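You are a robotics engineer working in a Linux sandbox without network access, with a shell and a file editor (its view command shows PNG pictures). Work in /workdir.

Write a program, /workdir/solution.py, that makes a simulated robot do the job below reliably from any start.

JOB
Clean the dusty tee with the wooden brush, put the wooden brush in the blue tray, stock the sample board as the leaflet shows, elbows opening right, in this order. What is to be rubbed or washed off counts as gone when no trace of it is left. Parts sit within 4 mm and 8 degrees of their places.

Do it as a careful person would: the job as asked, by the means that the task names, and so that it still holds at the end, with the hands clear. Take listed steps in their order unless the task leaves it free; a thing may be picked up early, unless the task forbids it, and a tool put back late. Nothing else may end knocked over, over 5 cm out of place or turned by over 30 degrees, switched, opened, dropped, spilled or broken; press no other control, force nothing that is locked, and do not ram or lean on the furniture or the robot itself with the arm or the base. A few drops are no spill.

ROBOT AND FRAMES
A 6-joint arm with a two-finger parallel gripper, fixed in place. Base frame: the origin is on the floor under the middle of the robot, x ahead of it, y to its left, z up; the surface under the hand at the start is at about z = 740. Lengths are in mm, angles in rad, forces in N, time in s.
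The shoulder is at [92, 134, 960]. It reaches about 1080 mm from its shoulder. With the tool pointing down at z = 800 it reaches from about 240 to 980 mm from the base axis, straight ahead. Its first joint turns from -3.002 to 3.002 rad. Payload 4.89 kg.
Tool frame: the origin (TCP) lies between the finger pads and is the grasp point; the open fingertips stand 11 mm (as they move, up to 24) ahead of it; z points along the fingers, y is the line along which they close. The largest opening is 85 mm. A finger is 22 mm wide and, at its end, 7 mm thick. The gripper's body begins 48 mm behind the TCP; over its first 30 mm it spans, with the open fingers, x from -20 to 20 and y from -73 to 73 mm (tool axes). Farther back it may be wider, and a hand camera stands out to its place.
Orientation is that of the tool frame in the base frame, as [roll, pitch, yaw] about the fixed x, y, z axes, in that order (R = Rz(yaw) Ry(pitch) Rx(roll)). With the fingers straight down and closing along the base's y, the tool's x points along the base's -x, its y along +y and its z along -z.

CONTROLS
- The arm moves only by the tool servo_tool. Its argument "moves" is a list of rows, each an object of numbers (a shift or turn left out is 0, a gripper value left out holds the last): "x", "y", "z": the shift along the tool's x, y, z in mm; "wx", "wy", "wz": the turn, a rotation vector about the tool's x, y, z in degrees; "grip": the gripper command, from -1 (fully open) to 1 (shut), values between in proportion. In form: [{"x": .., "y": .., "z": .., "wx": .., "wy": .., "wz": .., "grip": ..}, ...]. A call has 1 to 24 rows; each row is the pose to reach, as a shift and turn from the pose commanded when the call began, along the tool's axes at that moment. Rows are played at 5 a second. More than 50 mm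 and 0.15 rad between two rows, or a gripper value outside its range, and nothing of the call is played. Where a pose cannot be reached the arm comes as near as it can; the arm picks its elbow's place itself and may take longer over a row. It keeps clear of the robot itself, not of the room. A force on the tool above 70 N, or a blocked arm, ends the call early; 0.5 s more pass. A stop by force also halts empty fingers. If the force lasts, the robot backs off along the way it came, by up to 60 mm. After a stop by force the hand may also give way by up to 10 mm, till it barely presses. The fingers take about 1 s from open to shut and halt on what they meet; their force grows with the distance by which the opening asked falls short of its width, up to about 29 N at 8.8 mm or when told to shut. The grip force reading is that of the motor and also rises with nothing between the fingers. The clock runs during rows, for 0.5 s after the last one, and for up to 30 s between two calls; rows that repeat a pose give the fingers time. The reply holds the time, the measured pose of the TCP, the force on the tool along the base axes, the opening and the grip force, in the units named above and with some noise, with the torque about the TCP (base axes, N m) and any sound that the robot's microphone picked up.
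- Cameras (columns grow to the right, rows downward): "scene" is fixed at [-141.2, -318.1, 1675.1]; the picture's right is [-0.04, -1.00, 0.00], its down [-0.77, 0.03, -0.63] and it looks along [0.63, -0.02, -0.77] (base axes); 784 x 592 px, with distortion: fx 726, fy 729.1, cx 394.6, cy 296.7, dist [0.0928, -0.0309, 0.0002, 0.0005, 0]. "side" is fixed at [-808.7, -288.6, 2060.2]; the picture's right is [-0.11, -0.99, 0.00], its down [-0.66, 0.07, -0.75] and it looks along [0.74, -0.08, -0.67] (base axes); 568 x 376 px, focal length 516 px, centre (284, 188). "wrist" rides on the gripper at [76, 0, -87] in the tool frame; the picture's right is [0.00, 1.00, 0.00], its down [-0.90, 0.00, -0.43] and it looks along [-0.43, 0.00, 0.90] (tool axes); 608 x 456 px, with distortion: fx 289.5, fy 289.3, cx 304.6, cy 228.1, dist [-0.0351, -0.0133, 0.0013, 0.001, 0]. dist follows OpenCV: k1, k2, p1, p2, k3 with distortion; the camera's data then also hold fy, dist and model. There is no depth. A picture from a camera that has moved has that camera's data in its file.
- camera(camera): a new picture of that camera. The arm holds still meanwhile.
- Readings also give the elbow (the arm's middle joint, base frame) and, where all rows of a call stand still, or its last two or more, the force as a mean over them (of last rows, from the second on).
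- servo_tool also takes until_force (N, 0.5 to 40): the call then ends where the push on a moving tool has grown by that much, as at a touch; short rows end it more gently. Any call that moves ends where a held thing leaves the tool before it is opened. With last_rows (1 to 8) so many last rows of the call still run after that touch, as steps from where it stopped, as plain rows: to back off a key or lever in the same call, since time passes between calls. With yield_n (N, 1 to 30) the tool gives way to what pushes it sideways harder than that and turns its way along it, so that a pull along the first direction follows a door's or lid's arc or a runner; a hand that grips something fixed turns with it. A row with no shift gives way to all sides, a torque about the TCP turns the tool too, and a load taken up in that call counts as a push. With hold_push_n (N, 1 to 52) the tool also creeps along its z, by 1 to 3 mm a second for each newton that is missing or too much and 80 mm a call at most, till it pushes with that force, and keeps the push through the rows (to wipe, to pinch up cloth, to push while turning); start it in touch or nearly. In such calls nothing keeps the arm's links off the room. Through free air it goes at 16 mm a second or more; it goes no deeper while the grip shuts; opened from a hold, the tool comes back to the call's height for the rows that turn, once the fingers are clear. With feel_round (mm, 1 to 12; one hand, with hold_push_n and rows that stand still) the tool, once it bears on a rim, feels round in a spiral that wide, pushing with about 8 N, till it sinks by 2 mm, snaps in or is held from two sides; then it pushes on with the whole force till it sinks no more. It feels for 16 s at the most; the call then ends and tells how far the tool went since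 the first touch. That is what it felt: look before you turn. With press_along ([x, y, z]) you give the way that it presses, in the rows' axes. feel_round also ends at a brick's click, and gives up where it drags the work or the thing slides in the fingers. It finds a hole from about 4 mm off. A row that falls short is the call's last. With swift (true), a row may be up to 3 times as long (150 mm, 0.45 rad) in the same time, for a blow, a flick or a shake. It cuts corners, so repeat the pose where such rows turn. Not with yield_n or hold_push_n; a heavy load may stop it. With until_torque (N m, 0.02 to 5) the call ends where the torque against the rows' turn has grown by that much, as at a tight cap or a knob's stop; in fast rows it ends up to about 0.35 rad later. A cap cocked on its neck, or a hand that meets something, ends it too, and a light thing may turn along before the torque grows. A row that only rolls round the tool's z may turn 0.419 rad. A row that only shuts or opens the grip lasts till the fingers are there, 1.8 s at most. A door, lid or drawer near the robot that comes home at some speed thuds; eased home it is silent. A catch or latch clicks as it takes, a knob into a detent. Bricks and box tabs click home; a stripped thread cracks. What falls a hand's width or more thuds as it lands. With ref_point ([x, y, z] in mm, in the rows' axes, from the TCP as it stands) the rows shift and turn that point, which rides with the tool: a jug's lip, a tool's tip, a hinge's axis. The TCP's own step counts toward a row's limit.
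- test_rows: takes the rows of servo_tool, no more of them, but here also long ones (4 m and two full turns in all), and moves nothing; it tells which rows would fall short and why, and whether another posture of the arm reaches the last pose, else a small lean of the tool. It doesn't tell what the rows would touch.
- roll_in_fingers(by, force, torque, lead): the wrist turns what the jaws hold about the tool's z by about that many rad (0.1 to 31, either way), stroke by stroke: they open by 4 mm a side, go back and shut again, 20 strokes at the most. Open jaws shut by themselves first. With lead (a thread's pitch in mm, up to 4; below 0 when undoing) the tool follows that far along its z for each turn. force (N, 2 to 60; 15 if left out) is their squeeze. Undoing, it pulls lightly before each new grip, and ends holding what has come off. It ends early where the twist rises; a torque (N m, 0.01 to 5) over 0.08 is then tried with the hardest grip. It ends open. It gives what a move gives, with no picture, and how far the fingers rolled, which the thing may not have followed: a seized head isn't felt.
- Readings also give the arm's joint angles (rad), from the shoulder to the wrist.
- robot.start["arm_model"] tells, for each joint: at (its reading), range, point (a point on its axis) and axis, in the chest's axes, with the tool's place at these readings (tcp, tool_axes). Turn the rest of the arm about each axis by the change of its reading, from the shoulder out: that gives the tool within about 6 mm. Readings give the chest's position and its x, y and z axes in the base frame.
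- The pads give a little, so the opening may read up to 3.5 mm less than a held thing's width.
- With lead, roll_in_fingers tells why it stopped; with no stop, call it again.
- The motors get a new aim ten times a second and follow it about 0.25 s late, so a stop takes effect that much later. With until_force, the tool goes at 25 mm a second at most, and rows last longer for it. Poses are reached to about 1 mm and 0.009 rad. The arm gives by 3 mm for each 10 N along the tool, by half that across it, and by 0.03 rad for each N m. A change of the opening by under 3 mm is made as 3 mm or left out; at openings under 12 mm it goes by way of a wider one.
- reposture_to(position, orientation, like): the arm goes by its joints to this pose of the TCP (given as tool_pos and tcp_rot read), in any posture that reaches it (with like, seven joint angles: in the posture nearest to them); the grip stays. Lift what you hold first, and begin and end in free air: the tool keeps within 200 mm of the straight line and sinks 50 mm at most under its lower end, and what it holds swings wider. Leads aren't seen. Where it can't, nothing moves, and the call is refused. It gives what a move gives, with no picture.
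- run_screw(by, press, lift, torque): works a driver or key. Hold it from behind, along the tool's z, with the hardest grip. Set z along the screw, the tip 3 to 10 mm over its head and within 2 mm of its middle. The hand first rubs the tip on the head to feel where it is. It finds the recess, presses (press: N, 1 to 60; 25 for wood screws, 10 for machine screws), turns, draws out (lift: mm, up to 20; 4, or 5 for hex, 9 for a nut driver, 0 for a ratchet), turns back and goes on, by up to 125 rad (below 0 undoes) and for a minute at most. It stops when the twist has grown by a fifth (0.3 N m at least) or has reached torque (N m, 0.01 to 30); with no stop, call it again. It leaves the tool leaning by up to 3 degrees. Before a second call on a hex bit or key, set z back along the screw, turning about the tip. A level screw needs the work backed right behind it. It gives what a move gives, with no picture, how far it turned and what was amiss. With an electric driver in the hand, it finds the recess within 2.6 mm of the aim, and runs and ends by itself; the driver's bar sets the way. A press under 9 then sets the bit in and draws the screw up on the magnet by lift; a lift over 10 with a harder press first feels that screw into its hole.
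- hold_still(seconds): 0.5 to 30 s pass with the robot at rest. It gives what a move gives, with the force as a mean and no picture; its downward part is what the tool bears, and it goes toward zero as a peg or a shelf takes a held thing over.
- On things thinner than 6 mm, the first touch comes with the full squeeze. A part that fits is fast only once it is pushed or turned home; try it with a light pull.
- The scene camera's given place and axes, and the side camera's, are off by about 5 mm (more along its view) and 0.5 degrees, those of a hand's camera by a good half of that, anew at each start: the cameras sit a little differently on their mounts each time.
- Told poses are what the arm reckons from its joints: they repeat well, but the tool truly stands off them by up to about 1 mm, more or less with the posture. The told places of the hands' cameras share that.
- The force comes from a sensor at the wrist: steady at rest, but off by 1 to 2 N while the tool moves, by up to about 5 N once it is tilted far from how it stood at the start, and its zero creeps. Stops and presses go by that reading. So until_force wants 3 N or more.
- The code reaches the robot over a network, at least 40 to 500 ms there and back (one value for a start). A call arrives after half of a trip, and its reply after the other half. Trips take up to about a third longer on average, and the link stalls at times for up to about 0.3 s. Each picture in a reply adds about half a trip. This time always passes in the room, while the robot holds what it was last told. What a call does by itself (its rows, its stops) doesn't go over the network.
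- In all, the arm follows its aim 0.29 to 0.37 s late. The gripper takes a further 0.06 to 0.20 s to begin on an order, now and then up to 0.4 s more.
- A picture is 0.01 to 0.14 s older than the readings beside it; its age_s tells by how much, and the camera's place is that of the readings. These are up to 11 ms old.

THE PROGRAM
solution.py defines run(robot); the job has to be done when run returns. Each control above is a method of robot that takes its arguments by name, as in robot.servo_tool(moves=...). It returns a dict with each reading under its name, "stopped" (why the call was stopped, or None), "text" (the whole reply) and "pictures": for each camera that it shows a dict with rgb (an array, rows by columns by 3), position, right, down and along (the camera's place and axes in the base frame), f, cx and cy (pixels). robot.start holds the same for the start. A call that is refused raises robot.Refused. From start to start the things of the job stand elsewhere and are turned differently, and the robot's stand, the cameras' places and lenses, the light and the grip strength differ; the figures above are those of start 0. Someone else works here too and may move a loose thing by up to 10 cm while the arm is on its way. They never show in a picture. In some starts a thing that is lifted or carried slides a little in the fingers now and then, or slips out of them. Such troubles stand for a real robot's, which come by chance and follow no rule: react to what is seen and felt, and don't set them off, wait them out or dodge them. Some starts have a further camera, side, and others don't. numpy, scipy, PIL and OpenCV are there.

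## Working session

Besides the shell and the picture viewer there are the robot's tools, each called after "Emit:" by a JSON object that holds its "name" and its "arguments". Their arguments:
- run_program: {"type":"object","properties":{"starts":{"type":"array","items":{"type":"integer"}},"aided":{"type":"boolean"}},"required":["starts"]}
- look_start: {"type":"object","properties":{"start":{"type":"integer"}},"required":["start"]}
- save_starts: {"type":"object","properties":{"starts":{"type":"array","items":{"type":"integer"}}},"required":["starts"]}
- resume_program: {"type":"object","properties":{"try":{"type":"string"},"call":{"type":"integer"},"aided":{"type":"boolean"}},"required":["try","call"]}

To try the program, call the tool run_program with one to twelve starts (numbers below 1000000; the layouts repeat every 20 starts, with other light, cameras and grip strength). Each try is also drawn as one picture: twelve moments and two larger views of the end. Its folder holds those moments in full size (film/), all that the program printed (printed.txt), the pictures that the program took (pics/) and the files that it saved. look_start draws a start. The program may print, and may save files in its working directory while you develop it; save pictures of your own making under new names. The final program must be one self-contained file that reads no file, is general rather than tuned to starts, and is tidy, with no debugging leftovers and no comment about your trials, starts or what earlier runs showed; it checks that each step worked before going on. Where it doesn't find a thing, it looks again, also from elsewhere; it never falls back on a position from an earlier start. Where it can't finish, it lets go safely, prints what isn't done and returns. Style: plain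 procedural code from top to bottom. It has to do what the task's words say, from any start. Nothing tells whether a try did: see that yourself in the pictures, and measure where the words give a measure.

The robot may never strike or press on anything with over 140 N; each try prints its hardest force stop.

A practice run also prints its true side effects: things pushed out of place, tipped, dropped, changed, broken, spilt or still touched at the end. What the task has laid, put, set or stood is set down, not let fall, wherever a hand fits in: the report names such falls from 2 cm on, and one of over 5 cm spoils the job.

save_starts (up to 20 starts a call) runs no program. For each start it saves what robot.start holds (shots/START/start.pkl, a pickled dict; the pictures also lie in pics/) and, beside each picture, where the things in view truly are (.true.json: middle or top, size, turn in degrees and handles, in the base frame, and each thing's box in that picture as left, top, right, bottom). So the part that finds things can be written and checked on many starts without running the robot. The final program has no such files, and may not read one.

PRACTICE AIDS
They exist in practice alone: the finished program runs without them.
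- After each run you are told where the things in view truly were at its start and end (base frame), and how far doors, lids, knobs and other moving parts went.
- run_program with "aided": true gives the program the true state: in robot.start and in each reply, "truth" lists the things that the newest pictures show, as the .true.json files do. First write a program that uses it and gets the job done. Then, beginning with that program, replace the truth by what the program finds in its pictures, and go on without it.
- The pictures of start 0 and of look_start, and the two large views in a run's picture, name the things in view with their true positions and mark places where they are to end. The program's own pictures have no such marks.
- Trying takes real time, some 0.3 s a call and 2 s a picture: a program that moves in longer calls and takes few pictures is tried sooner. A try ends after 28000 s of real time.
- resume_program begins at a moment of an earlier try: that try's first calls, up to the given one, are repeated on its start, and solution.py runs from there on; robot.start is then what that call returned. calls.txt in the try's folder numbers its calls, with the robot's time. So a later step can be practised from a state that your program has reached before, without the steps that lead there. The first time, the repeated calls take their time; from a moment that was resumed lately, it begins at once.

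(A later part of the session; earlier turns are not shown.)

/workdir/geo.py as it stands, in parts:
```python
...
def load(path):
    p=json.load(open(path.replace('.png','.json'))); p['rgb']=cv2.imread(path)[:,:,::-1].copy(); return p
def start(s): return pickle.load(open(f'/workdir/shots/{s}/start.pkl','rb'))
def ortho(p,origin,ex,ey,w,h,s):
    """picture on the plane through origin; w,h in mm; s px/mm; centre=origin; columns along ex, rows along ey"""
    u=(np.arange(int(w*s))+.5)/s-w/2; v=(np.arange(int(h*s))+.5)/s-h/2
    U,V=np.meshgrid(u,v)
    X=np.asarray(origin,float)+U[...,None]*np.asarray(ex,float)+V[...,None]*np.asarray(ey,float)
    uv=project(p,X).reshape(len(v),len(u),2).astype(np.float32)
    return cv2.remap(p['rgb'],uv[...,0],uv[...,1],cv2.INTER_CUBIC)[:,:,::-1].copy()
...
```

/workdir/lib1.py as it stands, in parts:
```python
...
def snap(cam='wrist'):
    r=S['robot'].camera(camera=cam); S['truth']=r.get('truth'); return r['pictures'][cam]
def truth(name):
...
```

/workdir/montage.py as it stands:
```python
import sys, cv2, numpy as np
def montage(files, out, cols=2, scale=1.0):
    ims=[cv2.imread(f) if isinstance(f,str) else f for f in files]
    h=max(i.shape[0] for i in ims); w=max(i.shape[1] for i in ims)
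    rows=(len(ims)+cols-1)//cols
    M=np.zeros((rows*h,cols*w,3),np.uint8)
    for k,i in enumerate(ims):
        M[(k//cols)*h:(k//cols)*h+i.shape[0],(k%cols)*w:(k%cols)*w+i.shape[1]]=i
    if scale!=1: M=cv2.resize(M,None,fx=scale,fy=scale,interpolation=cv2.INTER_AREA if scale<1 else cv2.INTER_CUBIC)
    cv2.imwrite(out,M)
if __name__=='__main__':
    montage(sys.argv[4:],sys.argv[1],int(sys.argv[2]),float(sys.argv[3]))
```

View /workdir/v/a.png

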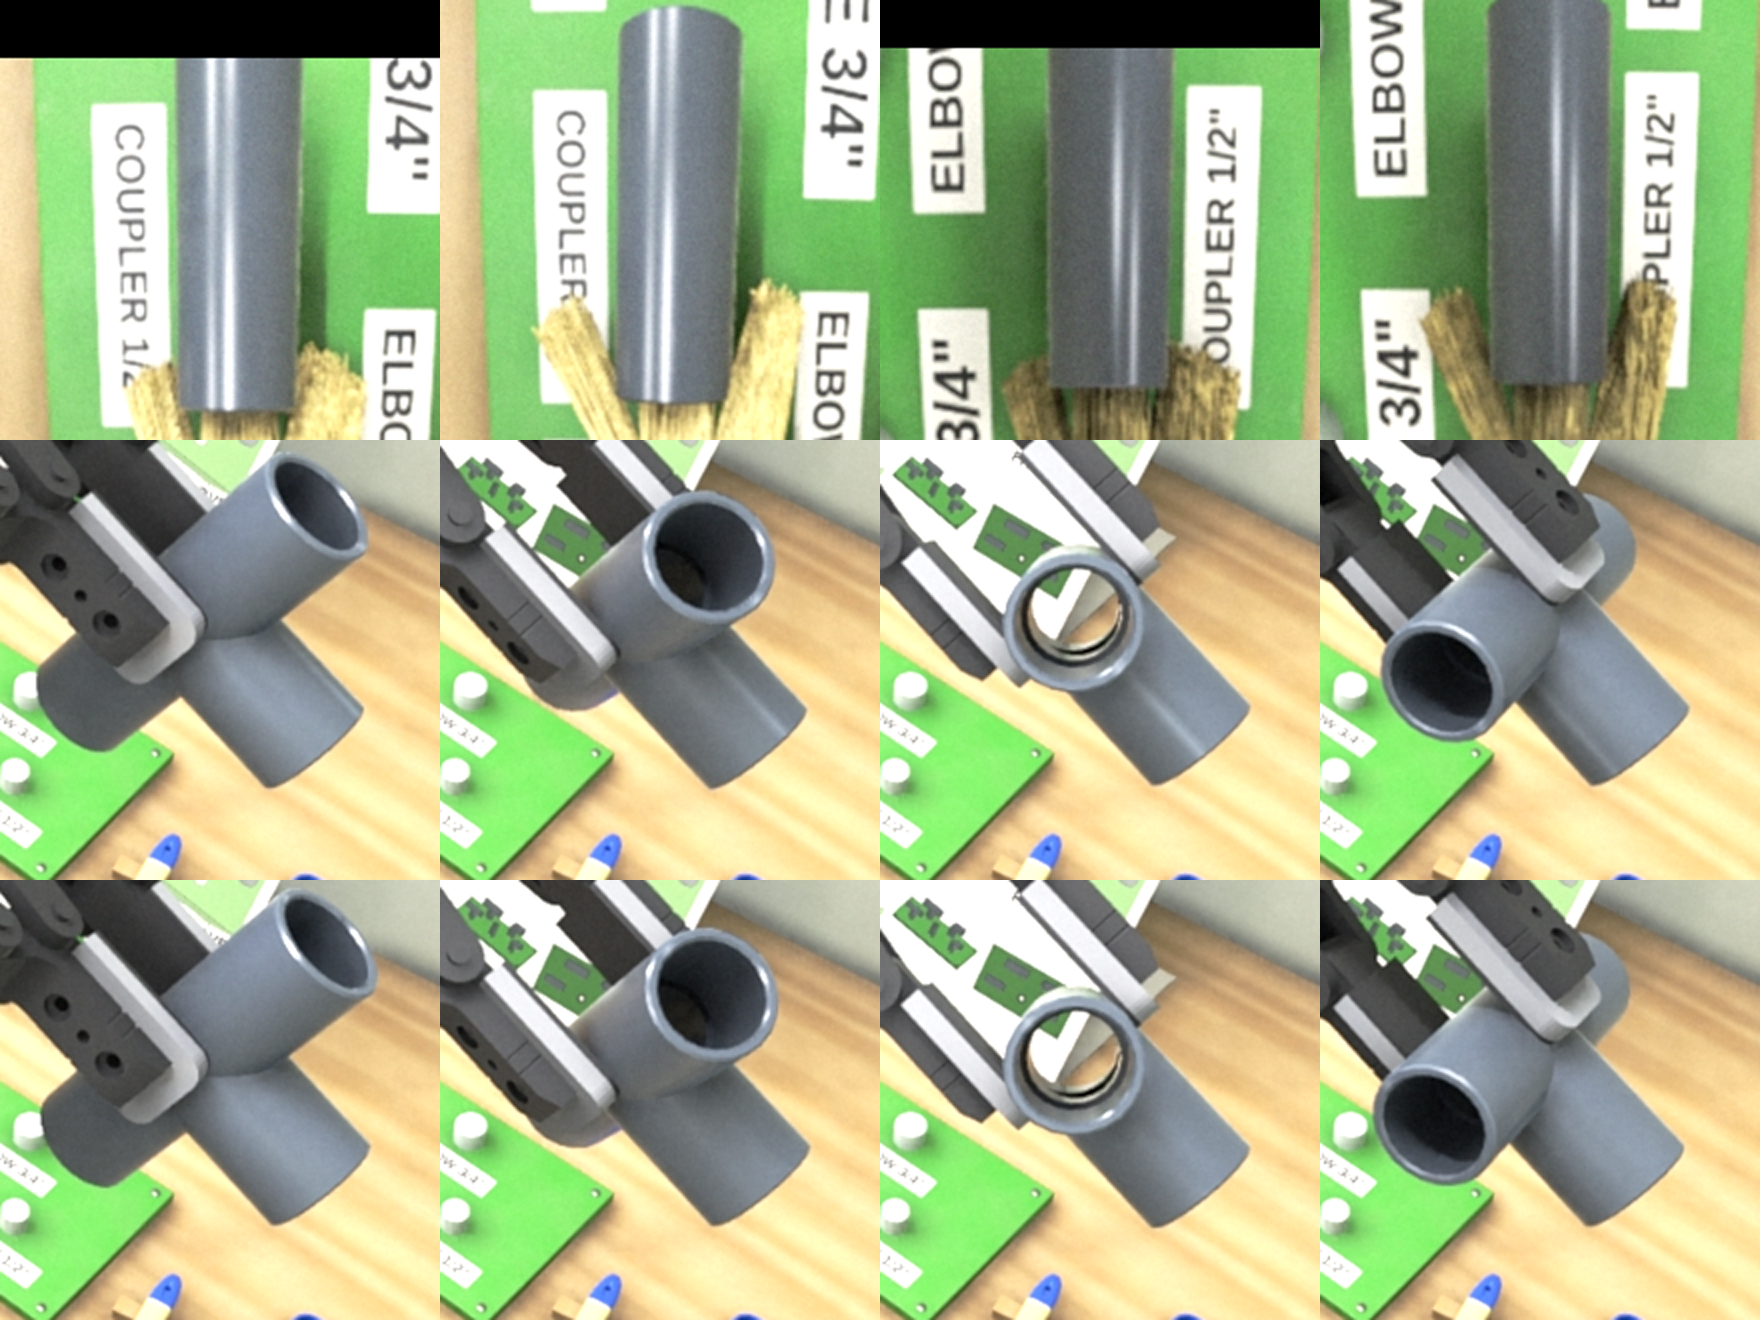

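```bash
cd /workdir
python - <<'E'
from geo import *
from montage import montage
ims=[]
for s in range(20):
    st=start(s); p=st['pictures']['scene']
    im=ortho(p,[640,-430,745],[-.707,-.707,0],[-.707,.707,0],1150,720,0.41)
    cv2.putText(im,str(s),(3,16),0,0.6,(0,0,255),2); ims.append(im)
montage(ims,'v/a.png',4)
E
cat shots/3/pics/000_scene.true.json | python -c "
import json,sys
d=json.load(sys.stdin)
print(type(d))
for t in (d if isinstance(d,list) else d.get('things',d)): print(t)"
```

```text
<class 'dict'>
{'name': 'wooden brush', 'centre': [334.0, -429.0, 761.0], 'size': [198.0, 52.0, 13.0], 'yaw': 96.0, 'tilt': 10, 'foot_top_z': [737.0, 784.0], 'box': [464, 204, 492, 282]}
{'name': 'dusty tee', 'centre': [517.0, -315.0, 753.0], 'size': [78.0, 53.0, 27.0], 'yaw': 90.0, 'tilt': 0, 'foot_top_z': [740.0, 767.0], 'box': [357, 288, 389, 335]}
{'name': 'sample tray', 'top': [354.0, -529.0, 744.0], 'size': [94.0, 254.0], 'yaw': -126.0}
{'name': 'large sample tee', 'centre': [890.0, -171.0, 756.0], 'size': [92.0, 63.0, 32.0], 'yaw': -52.0, 'tilt': 0, 'foot_top_z': [740.0, 772.0], 'box': [106, 358, 165, 416]}
{'name': 'large sample elbow', 'centre': [569.0, -199.0, 756.0], 'size': [63.0, 63.0, 32.0], 'yaw': 67.0, 'tilt': 0, 'foot_top_z': [740.0, 772.0], 'box': [313, 355, 365, 392]}
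{'name': 'small sample coupler', 'centre': [653.0, -135.0, 753.0], 'size': [51.0, 27.0, 27.0], 'yaw': -63.0, 'tilt': 10, 'foot_top_z': [738.0, 769.0], 'box': [269, 394, 299, 432]}
{'name': 'small sample elbow', 'centre': [745.0, -31.0, 753.0], 'size': [53.0, 53.0, 27.0], 'yaw': 96.0, 'tilt': 0, 'foot_top_z': [740.0, 767.0], 'box': [193, 461, 234, 505]}
{'name': 'blue tray', 'centre': [354.0, -529.0, 750.0], 'size': [100.0, 260.0, 20.0], 'yaw': -126.0, 'tilt': 0, 'foot_top_z': [740.0, 760.0], 'box': [391, 166, 534, 263]}
{'name': 'brush rest', 'centre': [415.0, -429.0, 750.0], 'size': [140.0, 56.0, 19.0], 'yaw': -26.0, 'tilt': 0, 'foot_top_z': [740.0, 759.0], 'box': [389, 232, 470, 286]}
```

View /workdir/v/a.png

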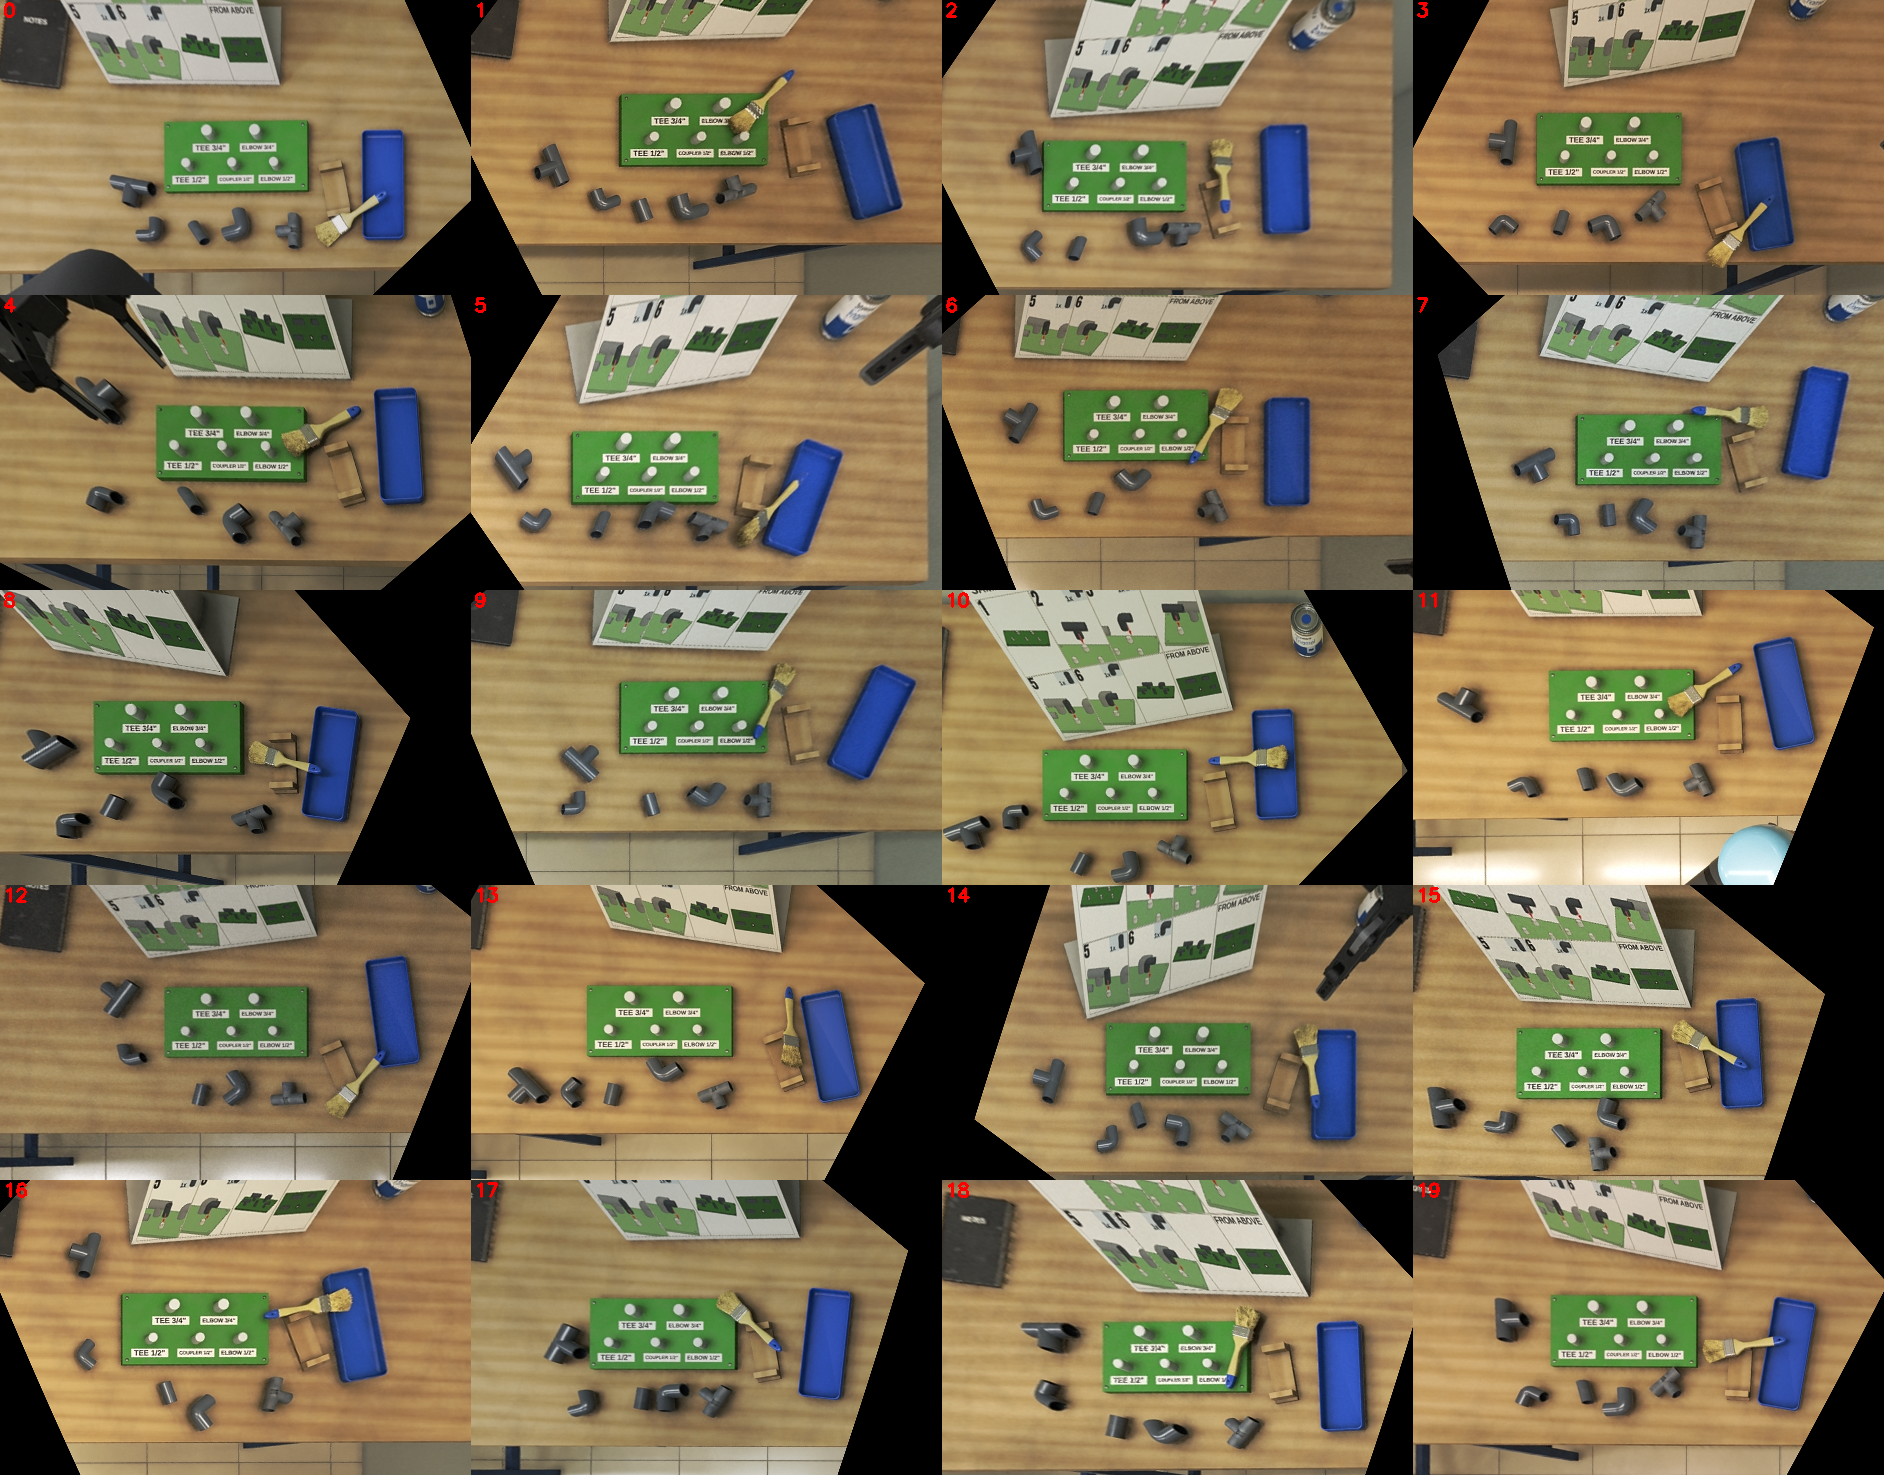

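```bash
cd /workdir && python - <<'E'
from geo import *
import json
for s in range(20):
    st=start(s); m=st['arm_model']
    d=json.load(open(f'shots/{s}/pics/000_scene.true.json')); th=d.get('things') or [v for v in d.values() if isinstance(v,list)][0]
    t={x['name']:x for x in th}
    lf=t.get('sample board leaflet')
    print(s,st['chest position'],np.round(st['chest axes'],3).ravel().tolist()==[1,0,0,0,1,0,0,0,1],m['point'][0],st['tool_pos'],[t[n]['foot_top_z'] for n in ('blue tray',) if n in t],lf and (lf['centre'],lf['yaw'],lf['size']),list(st['pictures']),[k for k in t if k not in('wooden brush','dusty tee','sample tray','large sample tee','large sample elbow','small sample coupler','small sample elbow','blue tray','brush rest','sample board leaflet')])
E
```

```text
0 [-0.0, 0.1, 960.0] True [60.0, 0.0, 0.0] [630.1, 1.4, 1118.1] [] None ['scene', 'wrist', 'side'] []
1 [0.0, -0.1, 959.9] True [60.0, 0.0, 0.0] [421.1, -407.4, 1156.4] [] None ['scene', 'wrist', 'side'] []
2 [-0.2, 0.1, 960.0] True [60.0, 0.0, 0.0] [147.7, -413.9, 1186.9] [] None ['scene', 'wrist', 'side'] []
3 [0.2, -0.1, 959.9] True [60.0, 0.0, 0.0] [322.0, -485.7, 1094.2] [[740.0, 760.0]] None ['scene', 'wrist', 'side'] []
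4 [0.1, -0.2, 960.0] True [60.0, 0.0, 0.0] [253.6, -368.1, 1113.2] [] None ['scene', 'wrist', 'side'] []
5 [0.0, 0.0, 960.1] True [60.0, 0.0, 0.0] [580.3, -79.2, 1173.8] [] None ['scene', 'wrist', 'side'] []
6 [0.1, -0.1, 960.0] True [60.0, 0.0, 0.0] [339.0, -309.2, 1135.8] [] None ['scene', 'wrist', 'side'] []
7 [-0.0, 0.0, 959.9] True [60.0, 0.0, 0.0] [399.0, -384.3, 1142.0] [] None ['scene', 'wrist', 'side'] []
8 [-0.0, 0.0, 959.9] True [60.0, 0.0, 0.0] [535.0, -163.2, 1109.5] [] None ['scene', 'wrist', 'side'] []
9 [-0.1, 0.0, 960.1] True [60.0, 0.0, 0.0] [441.3, -398.0, 1173.7] [] None ['scene', 'wrist', 'side'] []
10 [-0.2, -0.1, 959.9] True [60.0, 0.0, 0.0] [578.4, -9.4, 1194.6] [] None ['scene', 'wrist', 'side'] []
11 [-0.2, 0.2, 960.1] True [60.0, 0.0, 0.0] [133.1, -537.0, 1105.3] [] None ['scene', 'wrist', 'side'] []
12 [0.1, -0.0, 960.2] True [60.0, 0.0, 0.0] [558.9, -20.1, 1135.4] [] None ['scene', 'wrist', 'side'] []
13 [0.0, -0.1, 960.0] True [60.0, 0.0, 0.0] [542.0, -0.2, 1183.3] [] None ['scene', 'wrist', 'side'] []
14 [0.1, -0.0, 959.9] True [60.0, 0.0, 0.0] [398.7, -375.7, 1166.0] [] None ['scene', 'wrist', 'side'] []
15 [0.0, -0.0, 960.0] True [60.0, 0.0, 0.0] [430.4, 199.0, 1187.4] [] None ['scene', 'wrist', 'side'] []
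16 [0.2, 0.2, 960.0] True [60.0, 0.0, 0.0] [308.3, -320.7, 1168.9] [] None ['scene', 'wrist', 'side'] []
17 [-0.0, -0.1, 960.0] True [60.0, 0.0, 0.0] [532.1, -177.5, 1147.1] [] None ['scene', 'wrist', 'side'] []
18 [0.1, -0.1, 960.1] True [60.0, 0.0, 0.0] [562.3, 57.4, 1168.2] [] None ['scene', 'wrist', 'side'] []
19 [0.1, -0.2, 960.1] True [60.0, 0.0, 0.0] [631.3, 97.5, 1122.6] [] None ['scene', 'wrist', 'side'] []
```

```bash
mkdir -p /workdir/src && cd /workdir
cat > src/a_core.py <<'E'
"""Cleans the dusty tee with the brush, puts the brush in the tray and stocks the sample board.

Lengths are in mm. A pose is a 4 x 4 matrix in the base frame.
"""
import cv2
import numpy as np
from scipy.ndimage import map_coordinates
from scipy.optimize import least_squares
from scipy.spatial.transform import Rotation

X, Y, UP = np.eye(3)
TABLE = 740.0
OPEN = 85.0

hand = {}   # the robot, its arm's measures and its latest readings
world = {}  # the pose of each thing that has been found, by name


class Trouble(Exception):
    """A step did not go as planned."""


# ---------------------------------------------------------------- geometry

def unit(v):
    return v / np.linalg.norm(v, axis=-1, keepdims=True)


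def level(degrees):
    return np.array([np.cos(np.radians(degrees)), np.sin(np.radians(degrees)), 0.0])


def heading(v):
    return np.degrees(np.arctan2(v[1], v[0]))


def angle(a, b):
    return np.degrees(np.arccos(np.clip(unit(a) @ unit(b), -1, 1)))


def pose(origin, z=UP, x=X):
    """The frame with this z axis whose x axis is nearest to x."""
    z = unit(np.asarray(z, float))
    x = unit(x - z * (x @ z))
    frame = np.eye(4)
    frame[:3] = np.c_[x, np.cross(z, x), z, origin]
    return frame


def motion(shift, turn):
    frame = np.eye(4)
    frame[:3] = np.c_[Rotation.from_rotvec(turn).as_matrix(), shift]
    return frame


def shifted(frame, shift):
    frame = frame.copy()
    frame[..., :3, 3] += shift
    return frame


def apply(frame, points):
    return points @ np.swapaxes(frame[..., :3, :3], -1, -2) + frame[..., None, :3, 3]


def turn_between(a, b):
    return Rotation.from_matrix(a[:3, :3].T @ b[:3, :3]).as_rotvec()


def apart(a, b):
    """Distance in mm and angle in degrees between two poses."""
    return np.linalg.norm(a[:3, 3] - b[:3, 3]), np.degrees(np.linalg.norm(turn_between(a, b)))


# ---------------------------------------------------------------- the arm's reach

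def measure_arm(start):
    model = start["arm_model"]
    points = np.array(model["point"]) + start["chest position"]
    tcp = np.array(model["tcp"]) + start["chest position"]
    along, across = unit(np.array(model["tool_axes"][2])), unit(np.array(model["axis"][1]))
    length = (tcp - points[5]) @ along
    wrist = tcp - along * length
    link = lambda a, b: np.linalg.norm(np.cross(a - b, across))
    hand.update(shoulder=np.r_[points[0][:2], points[1][2]], length=length, offset=(wrist - points[0]) @ across,
                knee=link(wrist, points[4]), reach=link(points[3], points[1]) + link(points[4], points[3]))


def wrist_axes(position, along):
    """For a tool's place and direction: the wrist's centre, the elbow's axis and the fifth joint's axis."""
    centre = position - along * hand["length"]
    out = centre - hand["shoulder"]
    radius = np.hypot(out[..., 0], out[..., 1])
    bearing = np.arctan2(out[..., 1], out[..., 0]) - np.arcsin(np.minimum(hand["offset"] / radius, 1))
    across = np.stack([-np.sin(bearing), np.cos(bearing), 0 * bearing], -1)
    return centre, across, unit(np.cross(across, along))


def roll_of(tool):
    fifth = wrist_axes(tool[..., :3, 3], tool[..., :3, 2])[2]
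    return np.arctan2(-(fifth * tool[..., :3, 1]).sum(-1), (fifth * tool[..., :3, 0]).sum(-1))


def reachable(tool):
    centre, across, fifth = wrist_axes(tool[..., :3, 3], tool[..., :3, 2])
    forearm = centre + fifth * hand["knee"] - across * hand["offset"] - hand["shoulder"]
    span = np.linalg.norm(forearm, axis=-1)
    ahead = (np.cross(across, UP) * forearm).sum(-1)
    return ((span < hand["reach"] - 12) & (span > 210) & (ahead > 80) & (np.abs(roll_of(tool)) < 2.9)
            & (np.abs((across * tool[..., :3, 2]).sum(-1)) < 0.92) & (tool[..., 2, 2] < -0.3))


def outward(point):
    return unit((point - hand["shoulder"]) * [1, 1, 0])


# ---------------------------------------------------------------- moving

def note(reply):
    hand["pose"] = motion(reply["tool_pos"], Rotation.from_euler("xyz", reply["tcp_rot"]).as_rotvec())
    hand["width"] = reply["grip_width"]
    return reply


def play(poses, **options):
    """Moves through the poses. Returns False if the robot stopped on the way."""
    for first in range(0, len(poses), 24):
        rows = []
        for goal in poses[first:first + 24]:
            shift = (goal[:3, 3] - hand["pose"][:3, 3]) @ hand["pose"][:3, :3]
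            turn = np.degrees(turn_between(hand["pose"], goal))
            rows.append(dict(zip(("x", "y", "z", "wx", "wy", "wz"), np.r_[shift, turn].tolist())))
        if note(hand["robot"].servo_tool(moves=rows, **options))["stopped"]:
            return False
        if max(apart(hand["pose"], goal)) > 6:
            raise Trouble("the arm fell short of a pose")
    return True


def straight(start, goal, step=40):
    turn = turn_between(start, goal)
    shift = goal[:3, 3] - start[:3, 3]
    count = int(max(1, np.ceil(np.linalg.norm(shift) / step), np.ceil(np.linalg.norm(turn) / 0.12)))
    return [shifted(start @ motion([0, 0, 0], turn * k / count), shift * k / count) for k in range(1, count + 1)]


def swing(start, goal):
    """Poses along the straight line between two poses that take the last joint the way it can go."""
    rolls = roll_of(start), roll_of(goal)
    count = len(straight(start, goal))
    while True:
        poses = []
        for share in np.arange(1, count + 1) / count:
            position = start[:3, 3] * (1 - share) + goal[:3, 3] * share
            along = unit(start[:3, 2] * (1 - share) + goal[:3, 2] * share)
            roll = rolls[0] * (1 - share) + rolls[1] * share
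            poses.append(pose(position, along, wrist_axes(position, along)[2]) @ motion([0, 0, 0], UP * roll))
        if max(apart(a, b)[1] for a, b in zip([start] + poses, poses)) < 7.2:
            return poses
        count = int(count * 1.2) + 1


def move(*goals, step=40):
    poses = []
    for goal in goals:
        poses += straight(poses[-1] if poses else hand["pose"], goal, step)
    if not play(poses):
        raise Trouble("a move was stopped")


def feel(goal, step, force):
    """Moves until something is touched. Returns how much of the way is left."""
    play(straight(hand["pose"], goal, step), until_force=force)
    return apart(hand["pose"], goal)[0]


def jaws(width):
    note(hand["robot"].servo_tool(moves=[{"grip": float(1 - 2 * min(width, OPEN) / OPEN)}]))
    return hand["width"]
E
cat > collect.py <<'E'
def eye_pose(target, eye, side):
    ray = unit(target - eye)
    tool = pose([0, 0, 0], ray, side) @ motion([0, 0, 0], Y * np.radians(10))
    return shifted(tool, eye - tool[:3, :3] @ np.array([76., 0, -87]))
def go(T):
    assert reachable(T)
    play(swing(hand['pose'], T))
def shot(target, off, side=None):
    out = outward(target); side = -out if side is None else side
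    for k in range(40):
        T = eye_pose(target, target + off - out * 10 * k, side)
        if reachable(T): break
    else: print('no reach', target, off); return
    go(T); return hand['robot'].camera(camera='wrist')
def run(robot):
    hand['robot'] = robot; note(robot.start); measure_arm(robot.start)
    p = robot.start['pictures']['scene']; c = p['rgb'].astype(float)
    m = ((c[..., 1] > 1.3 * c[..., 0]) & (c[..., 1] > 1.4 * c[..., 2]) & (c[..., 1] > 50)).astype(np.uint8)
    n, lab, st, cen = cv2.connectedComponentsWithStats(m); k = 1 + st[1:, 4].argmax()
    u, v = cen[k]; d = np.array(p['along']) + np.array(p['right']) * (u - p['cx']) / p['f'] + np.array(p['down']) * (v - p['cy']) / p['f']
    B = np.array(p['position']) + d * (752 - p['position'][2]) / d[2]
    right, back = level(-135), level(-45); print('board', B.round())
    th = {t['name']: t for t in robot.start['truth']}
    for u, v in ((-340, 60), (-340, -130), (-100, -150), (120, -150), (330, -90), (330, 70)):
        shot(B + right * u + back * v, UP * 340 - back * 30)
    for off, side in ((-back * 30, -back), (right * 110 - back * 40, right), (-right * 110 - back * 40, -right), (-back * 130, -back)):
        shot(B - back * 10, UP * 230 + off, side)
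    for name in ('large sample tee', 'large sample elbow', 'wooden brush'):
        t = np.array(th[name]['centre']); out = outward(t); s = np.cross(UP, out)
        for off in (s * 75, -out * 90, -s * 75): shot(t, UP * 215 + off)
E
cat src/a_core.py collect.py > solution.py
```

```text
(no output)
```

Emit:
{"name": "run_program", "arguments": {"starts": [0,1], "aided": true}}

```text
start 0: the program ran to its end; ended at 58 s after 39 calls; force stops 0; side effects: none; picture: runs/038_start0/film.png
truly, at the start (base frame, mm): wooden brush middle [316.0, -511.0, 763.0], turned 75.0 degrees; dusty tee middle [406.0, -375.0, 753.0], turned -44.0 degrees; sample tray top [320.0, -615.0, 744.0], turned -135.0 degrees; large sample tee middle [742.0, -177.0, 756.0], turned 33.0 degrees; large sample elbow middle [506.0, -296.0, 756.0], turned -30.0 degrees; small sample coupler middle [558.0, -220.0, 753.0], turned -12.0 degrees; small sample elbow middle [648.0, -142.0, 753.0], turned -45.0 degrees
truly, at the end (base frame, mm): wooden brush middle [316.0, -511.0, 763.0], turned 75.0 degrees; dusty tee middle [406.0, -375.0, 753.0], turned -44.0 degrees; sample tray top [320.0, -615.0, 744.0], turned -135.0 degrees; large sample tee middle [742.0, -177.0, 756.0], turned 33.0 degrees; large sample elbow middle [506.0, -296.0, 756.0], turned -30.0 degrees; small sample coupler middle [558.0, -220.0, 753.0], turned -12.0 degrees; small sample elbow middle [648.0, -142.0, 753.0], turned -45.0 degrees; blue tray middle [320.0, -615.0, 750.0], turned -135.0 degrees; brush rest middle [395.0, -525.0, 750.0], turned -35.0 degrees
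board [ 604. -428.  752.]

start 1: the program ran to its end; ended at 48 s after 39 calls; force stops 0; side effects: none; picture: runs/038_start1/film.png
truly, at the start (base frame, mm): wooden brush middle [633.0, -574.0, 757.0], turned 90.0 degrees; dusty tee middle [533.0, -380.0, 753.0], turned -117.0 degrees; sample tray top [356.0, -643.0, 744.0], turned -119.0 degrees; large sample tee middle [878.0, -103.0, 756.0], turned -23.0 degrees; large sample elbow middle [579.0, -270.0, 756.0], turned -120.0 degrees; small sample coupler middle [649.0, -190.0, 753.0], turned -24.0 degrees; small sample elbow middle [733.0, -145.0, 753.0], turned -114.0 degrees; brush rest middle [491.0, -567.0, 750.0], turned -35.0 degrees
truly, at the end (base frame, mm): wooden brush middle [633.0, -574.0, 757.0], turned 90.0 degrees; dusty tee middle [533.0, -380.0, 753.0], turned -117.0 degrees; sample tray top [356.0, -643.0, 744.0], turned -119.0 degrees; large sample tee middle [878.0, -103.0, 756.0], turned -23.0 degrees; large sample elbow middle [579.0, -270.0, 756.0], turned -120.0 degrees; small sample coupler middle [649.0, -190.0, 753.0], turned -24.0 degrees; small sample elbow middle [733.0, -145.0, 753.0], turned -114.0 degrees; brush rest middle [491.0, -567.0, 750.0], turned -35.0 degrees; sample board leaflet middle [916.0, -646.0, 873.0], turned -134.0 degrees; blue tray middle [356.0, -643.0, 750.0], turned -119.0 degrees; small enamel tin middle [614.0, -996.0, 776.0], turned -135.0 degrees
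board [ 722. -400.  752.]
```

```bash
cd /workdir && ls runs/038_start1/pics | tr '\n' ' '; python montage.py v/a.png 5 0.62 runs/038_start1/pics/*wrist.png
```

```text
000_scene.json 000_scene.png 000_side.json 000_side.png 000_wrist.json 000_wrist.png 002_wrist.json 002_wrist.png 005_wrist.json 005_wrist.png 007_wrist.json 007_wrist.png 009_wrist.json 009_wrist.png 012_wrist.json 012_wrist.png 014_wrist.json 014_wrist.png 016_wrist.json 016_wrist.png 019_wrist.json 019_wrist.png 023_wrist.json 023_wrist.png 025_wrist.json 025_wrist.png 028_wrist.json 028_wrist.png 030_wrist.json 030_wrist.png 033_wrist.json 033_wrist.png 035_wrist.json 035_wrist.png 037_wrist.json 037_wrist.png 040_wrist.json 040_wrist.png 042_wrist.json 042_wrist.png 044_wrist.json 044_wrist.png 047_wrist.json 047_wrist.png 
```

View /workdir/v/a.png

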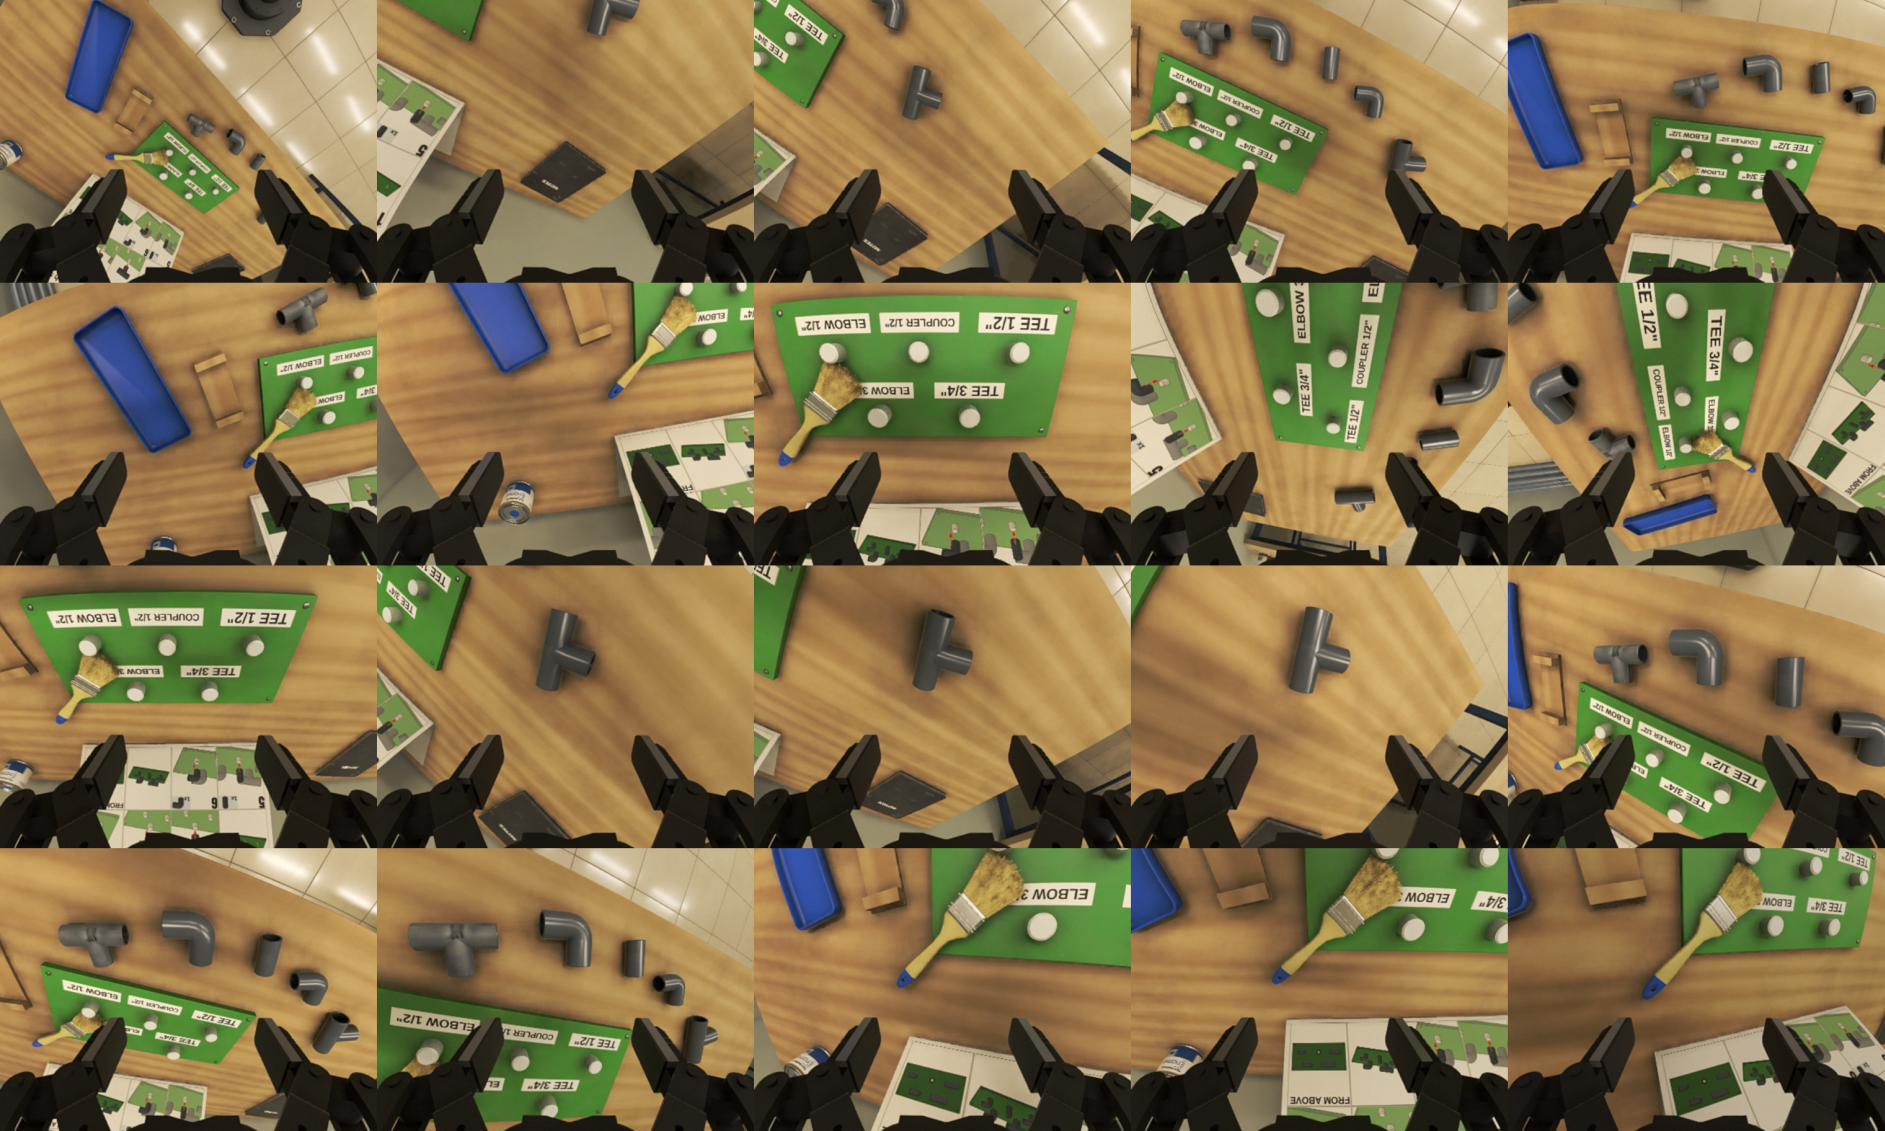

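```bash
cd /workdir && python - <<'E'
s=open('collect.py').read()
s=s.replace("((-340, 60), (-340, -130), (-100, -150), (120, -150), (330, -90), (330, 70))","((-330, -20), (-330, -190), (-100, -200), (120, -200), (330, -170), (330, -20))").replace("UP * 340 - back * 30","UP * 380 - back * 20")
s+="""    th.update({t['name']: t for t in hand['last']['truth']})
    if 'brush rest' in th:
        t = np.array(th['brush rest']['centre']); out = outward(t); s = np.cross(UP, out)
        for off in (s * 75, -out * 90, -s * 75): shot(t, UP * 215 + off)
    import json; json.dump(SEEN, open('seen.json', 'w'))
"""
s=s.replace("go(T); return hand['robot'].camera(camera='wrist')","go(T); hand['last'] = hand['robot'].camera(camera='wrist'); SEEN.update({t['name']: t for t in hand['last']['truth']})")
s=s.replace("th.update({t['name']: t for t in hand['last']['truth']})","th.update(SEEN)")
open('collect.py','w').write("SEEN = {}\n"+s)
E
cat src/a_core.py collect.py > solution.py
```

```text
(no output)
```

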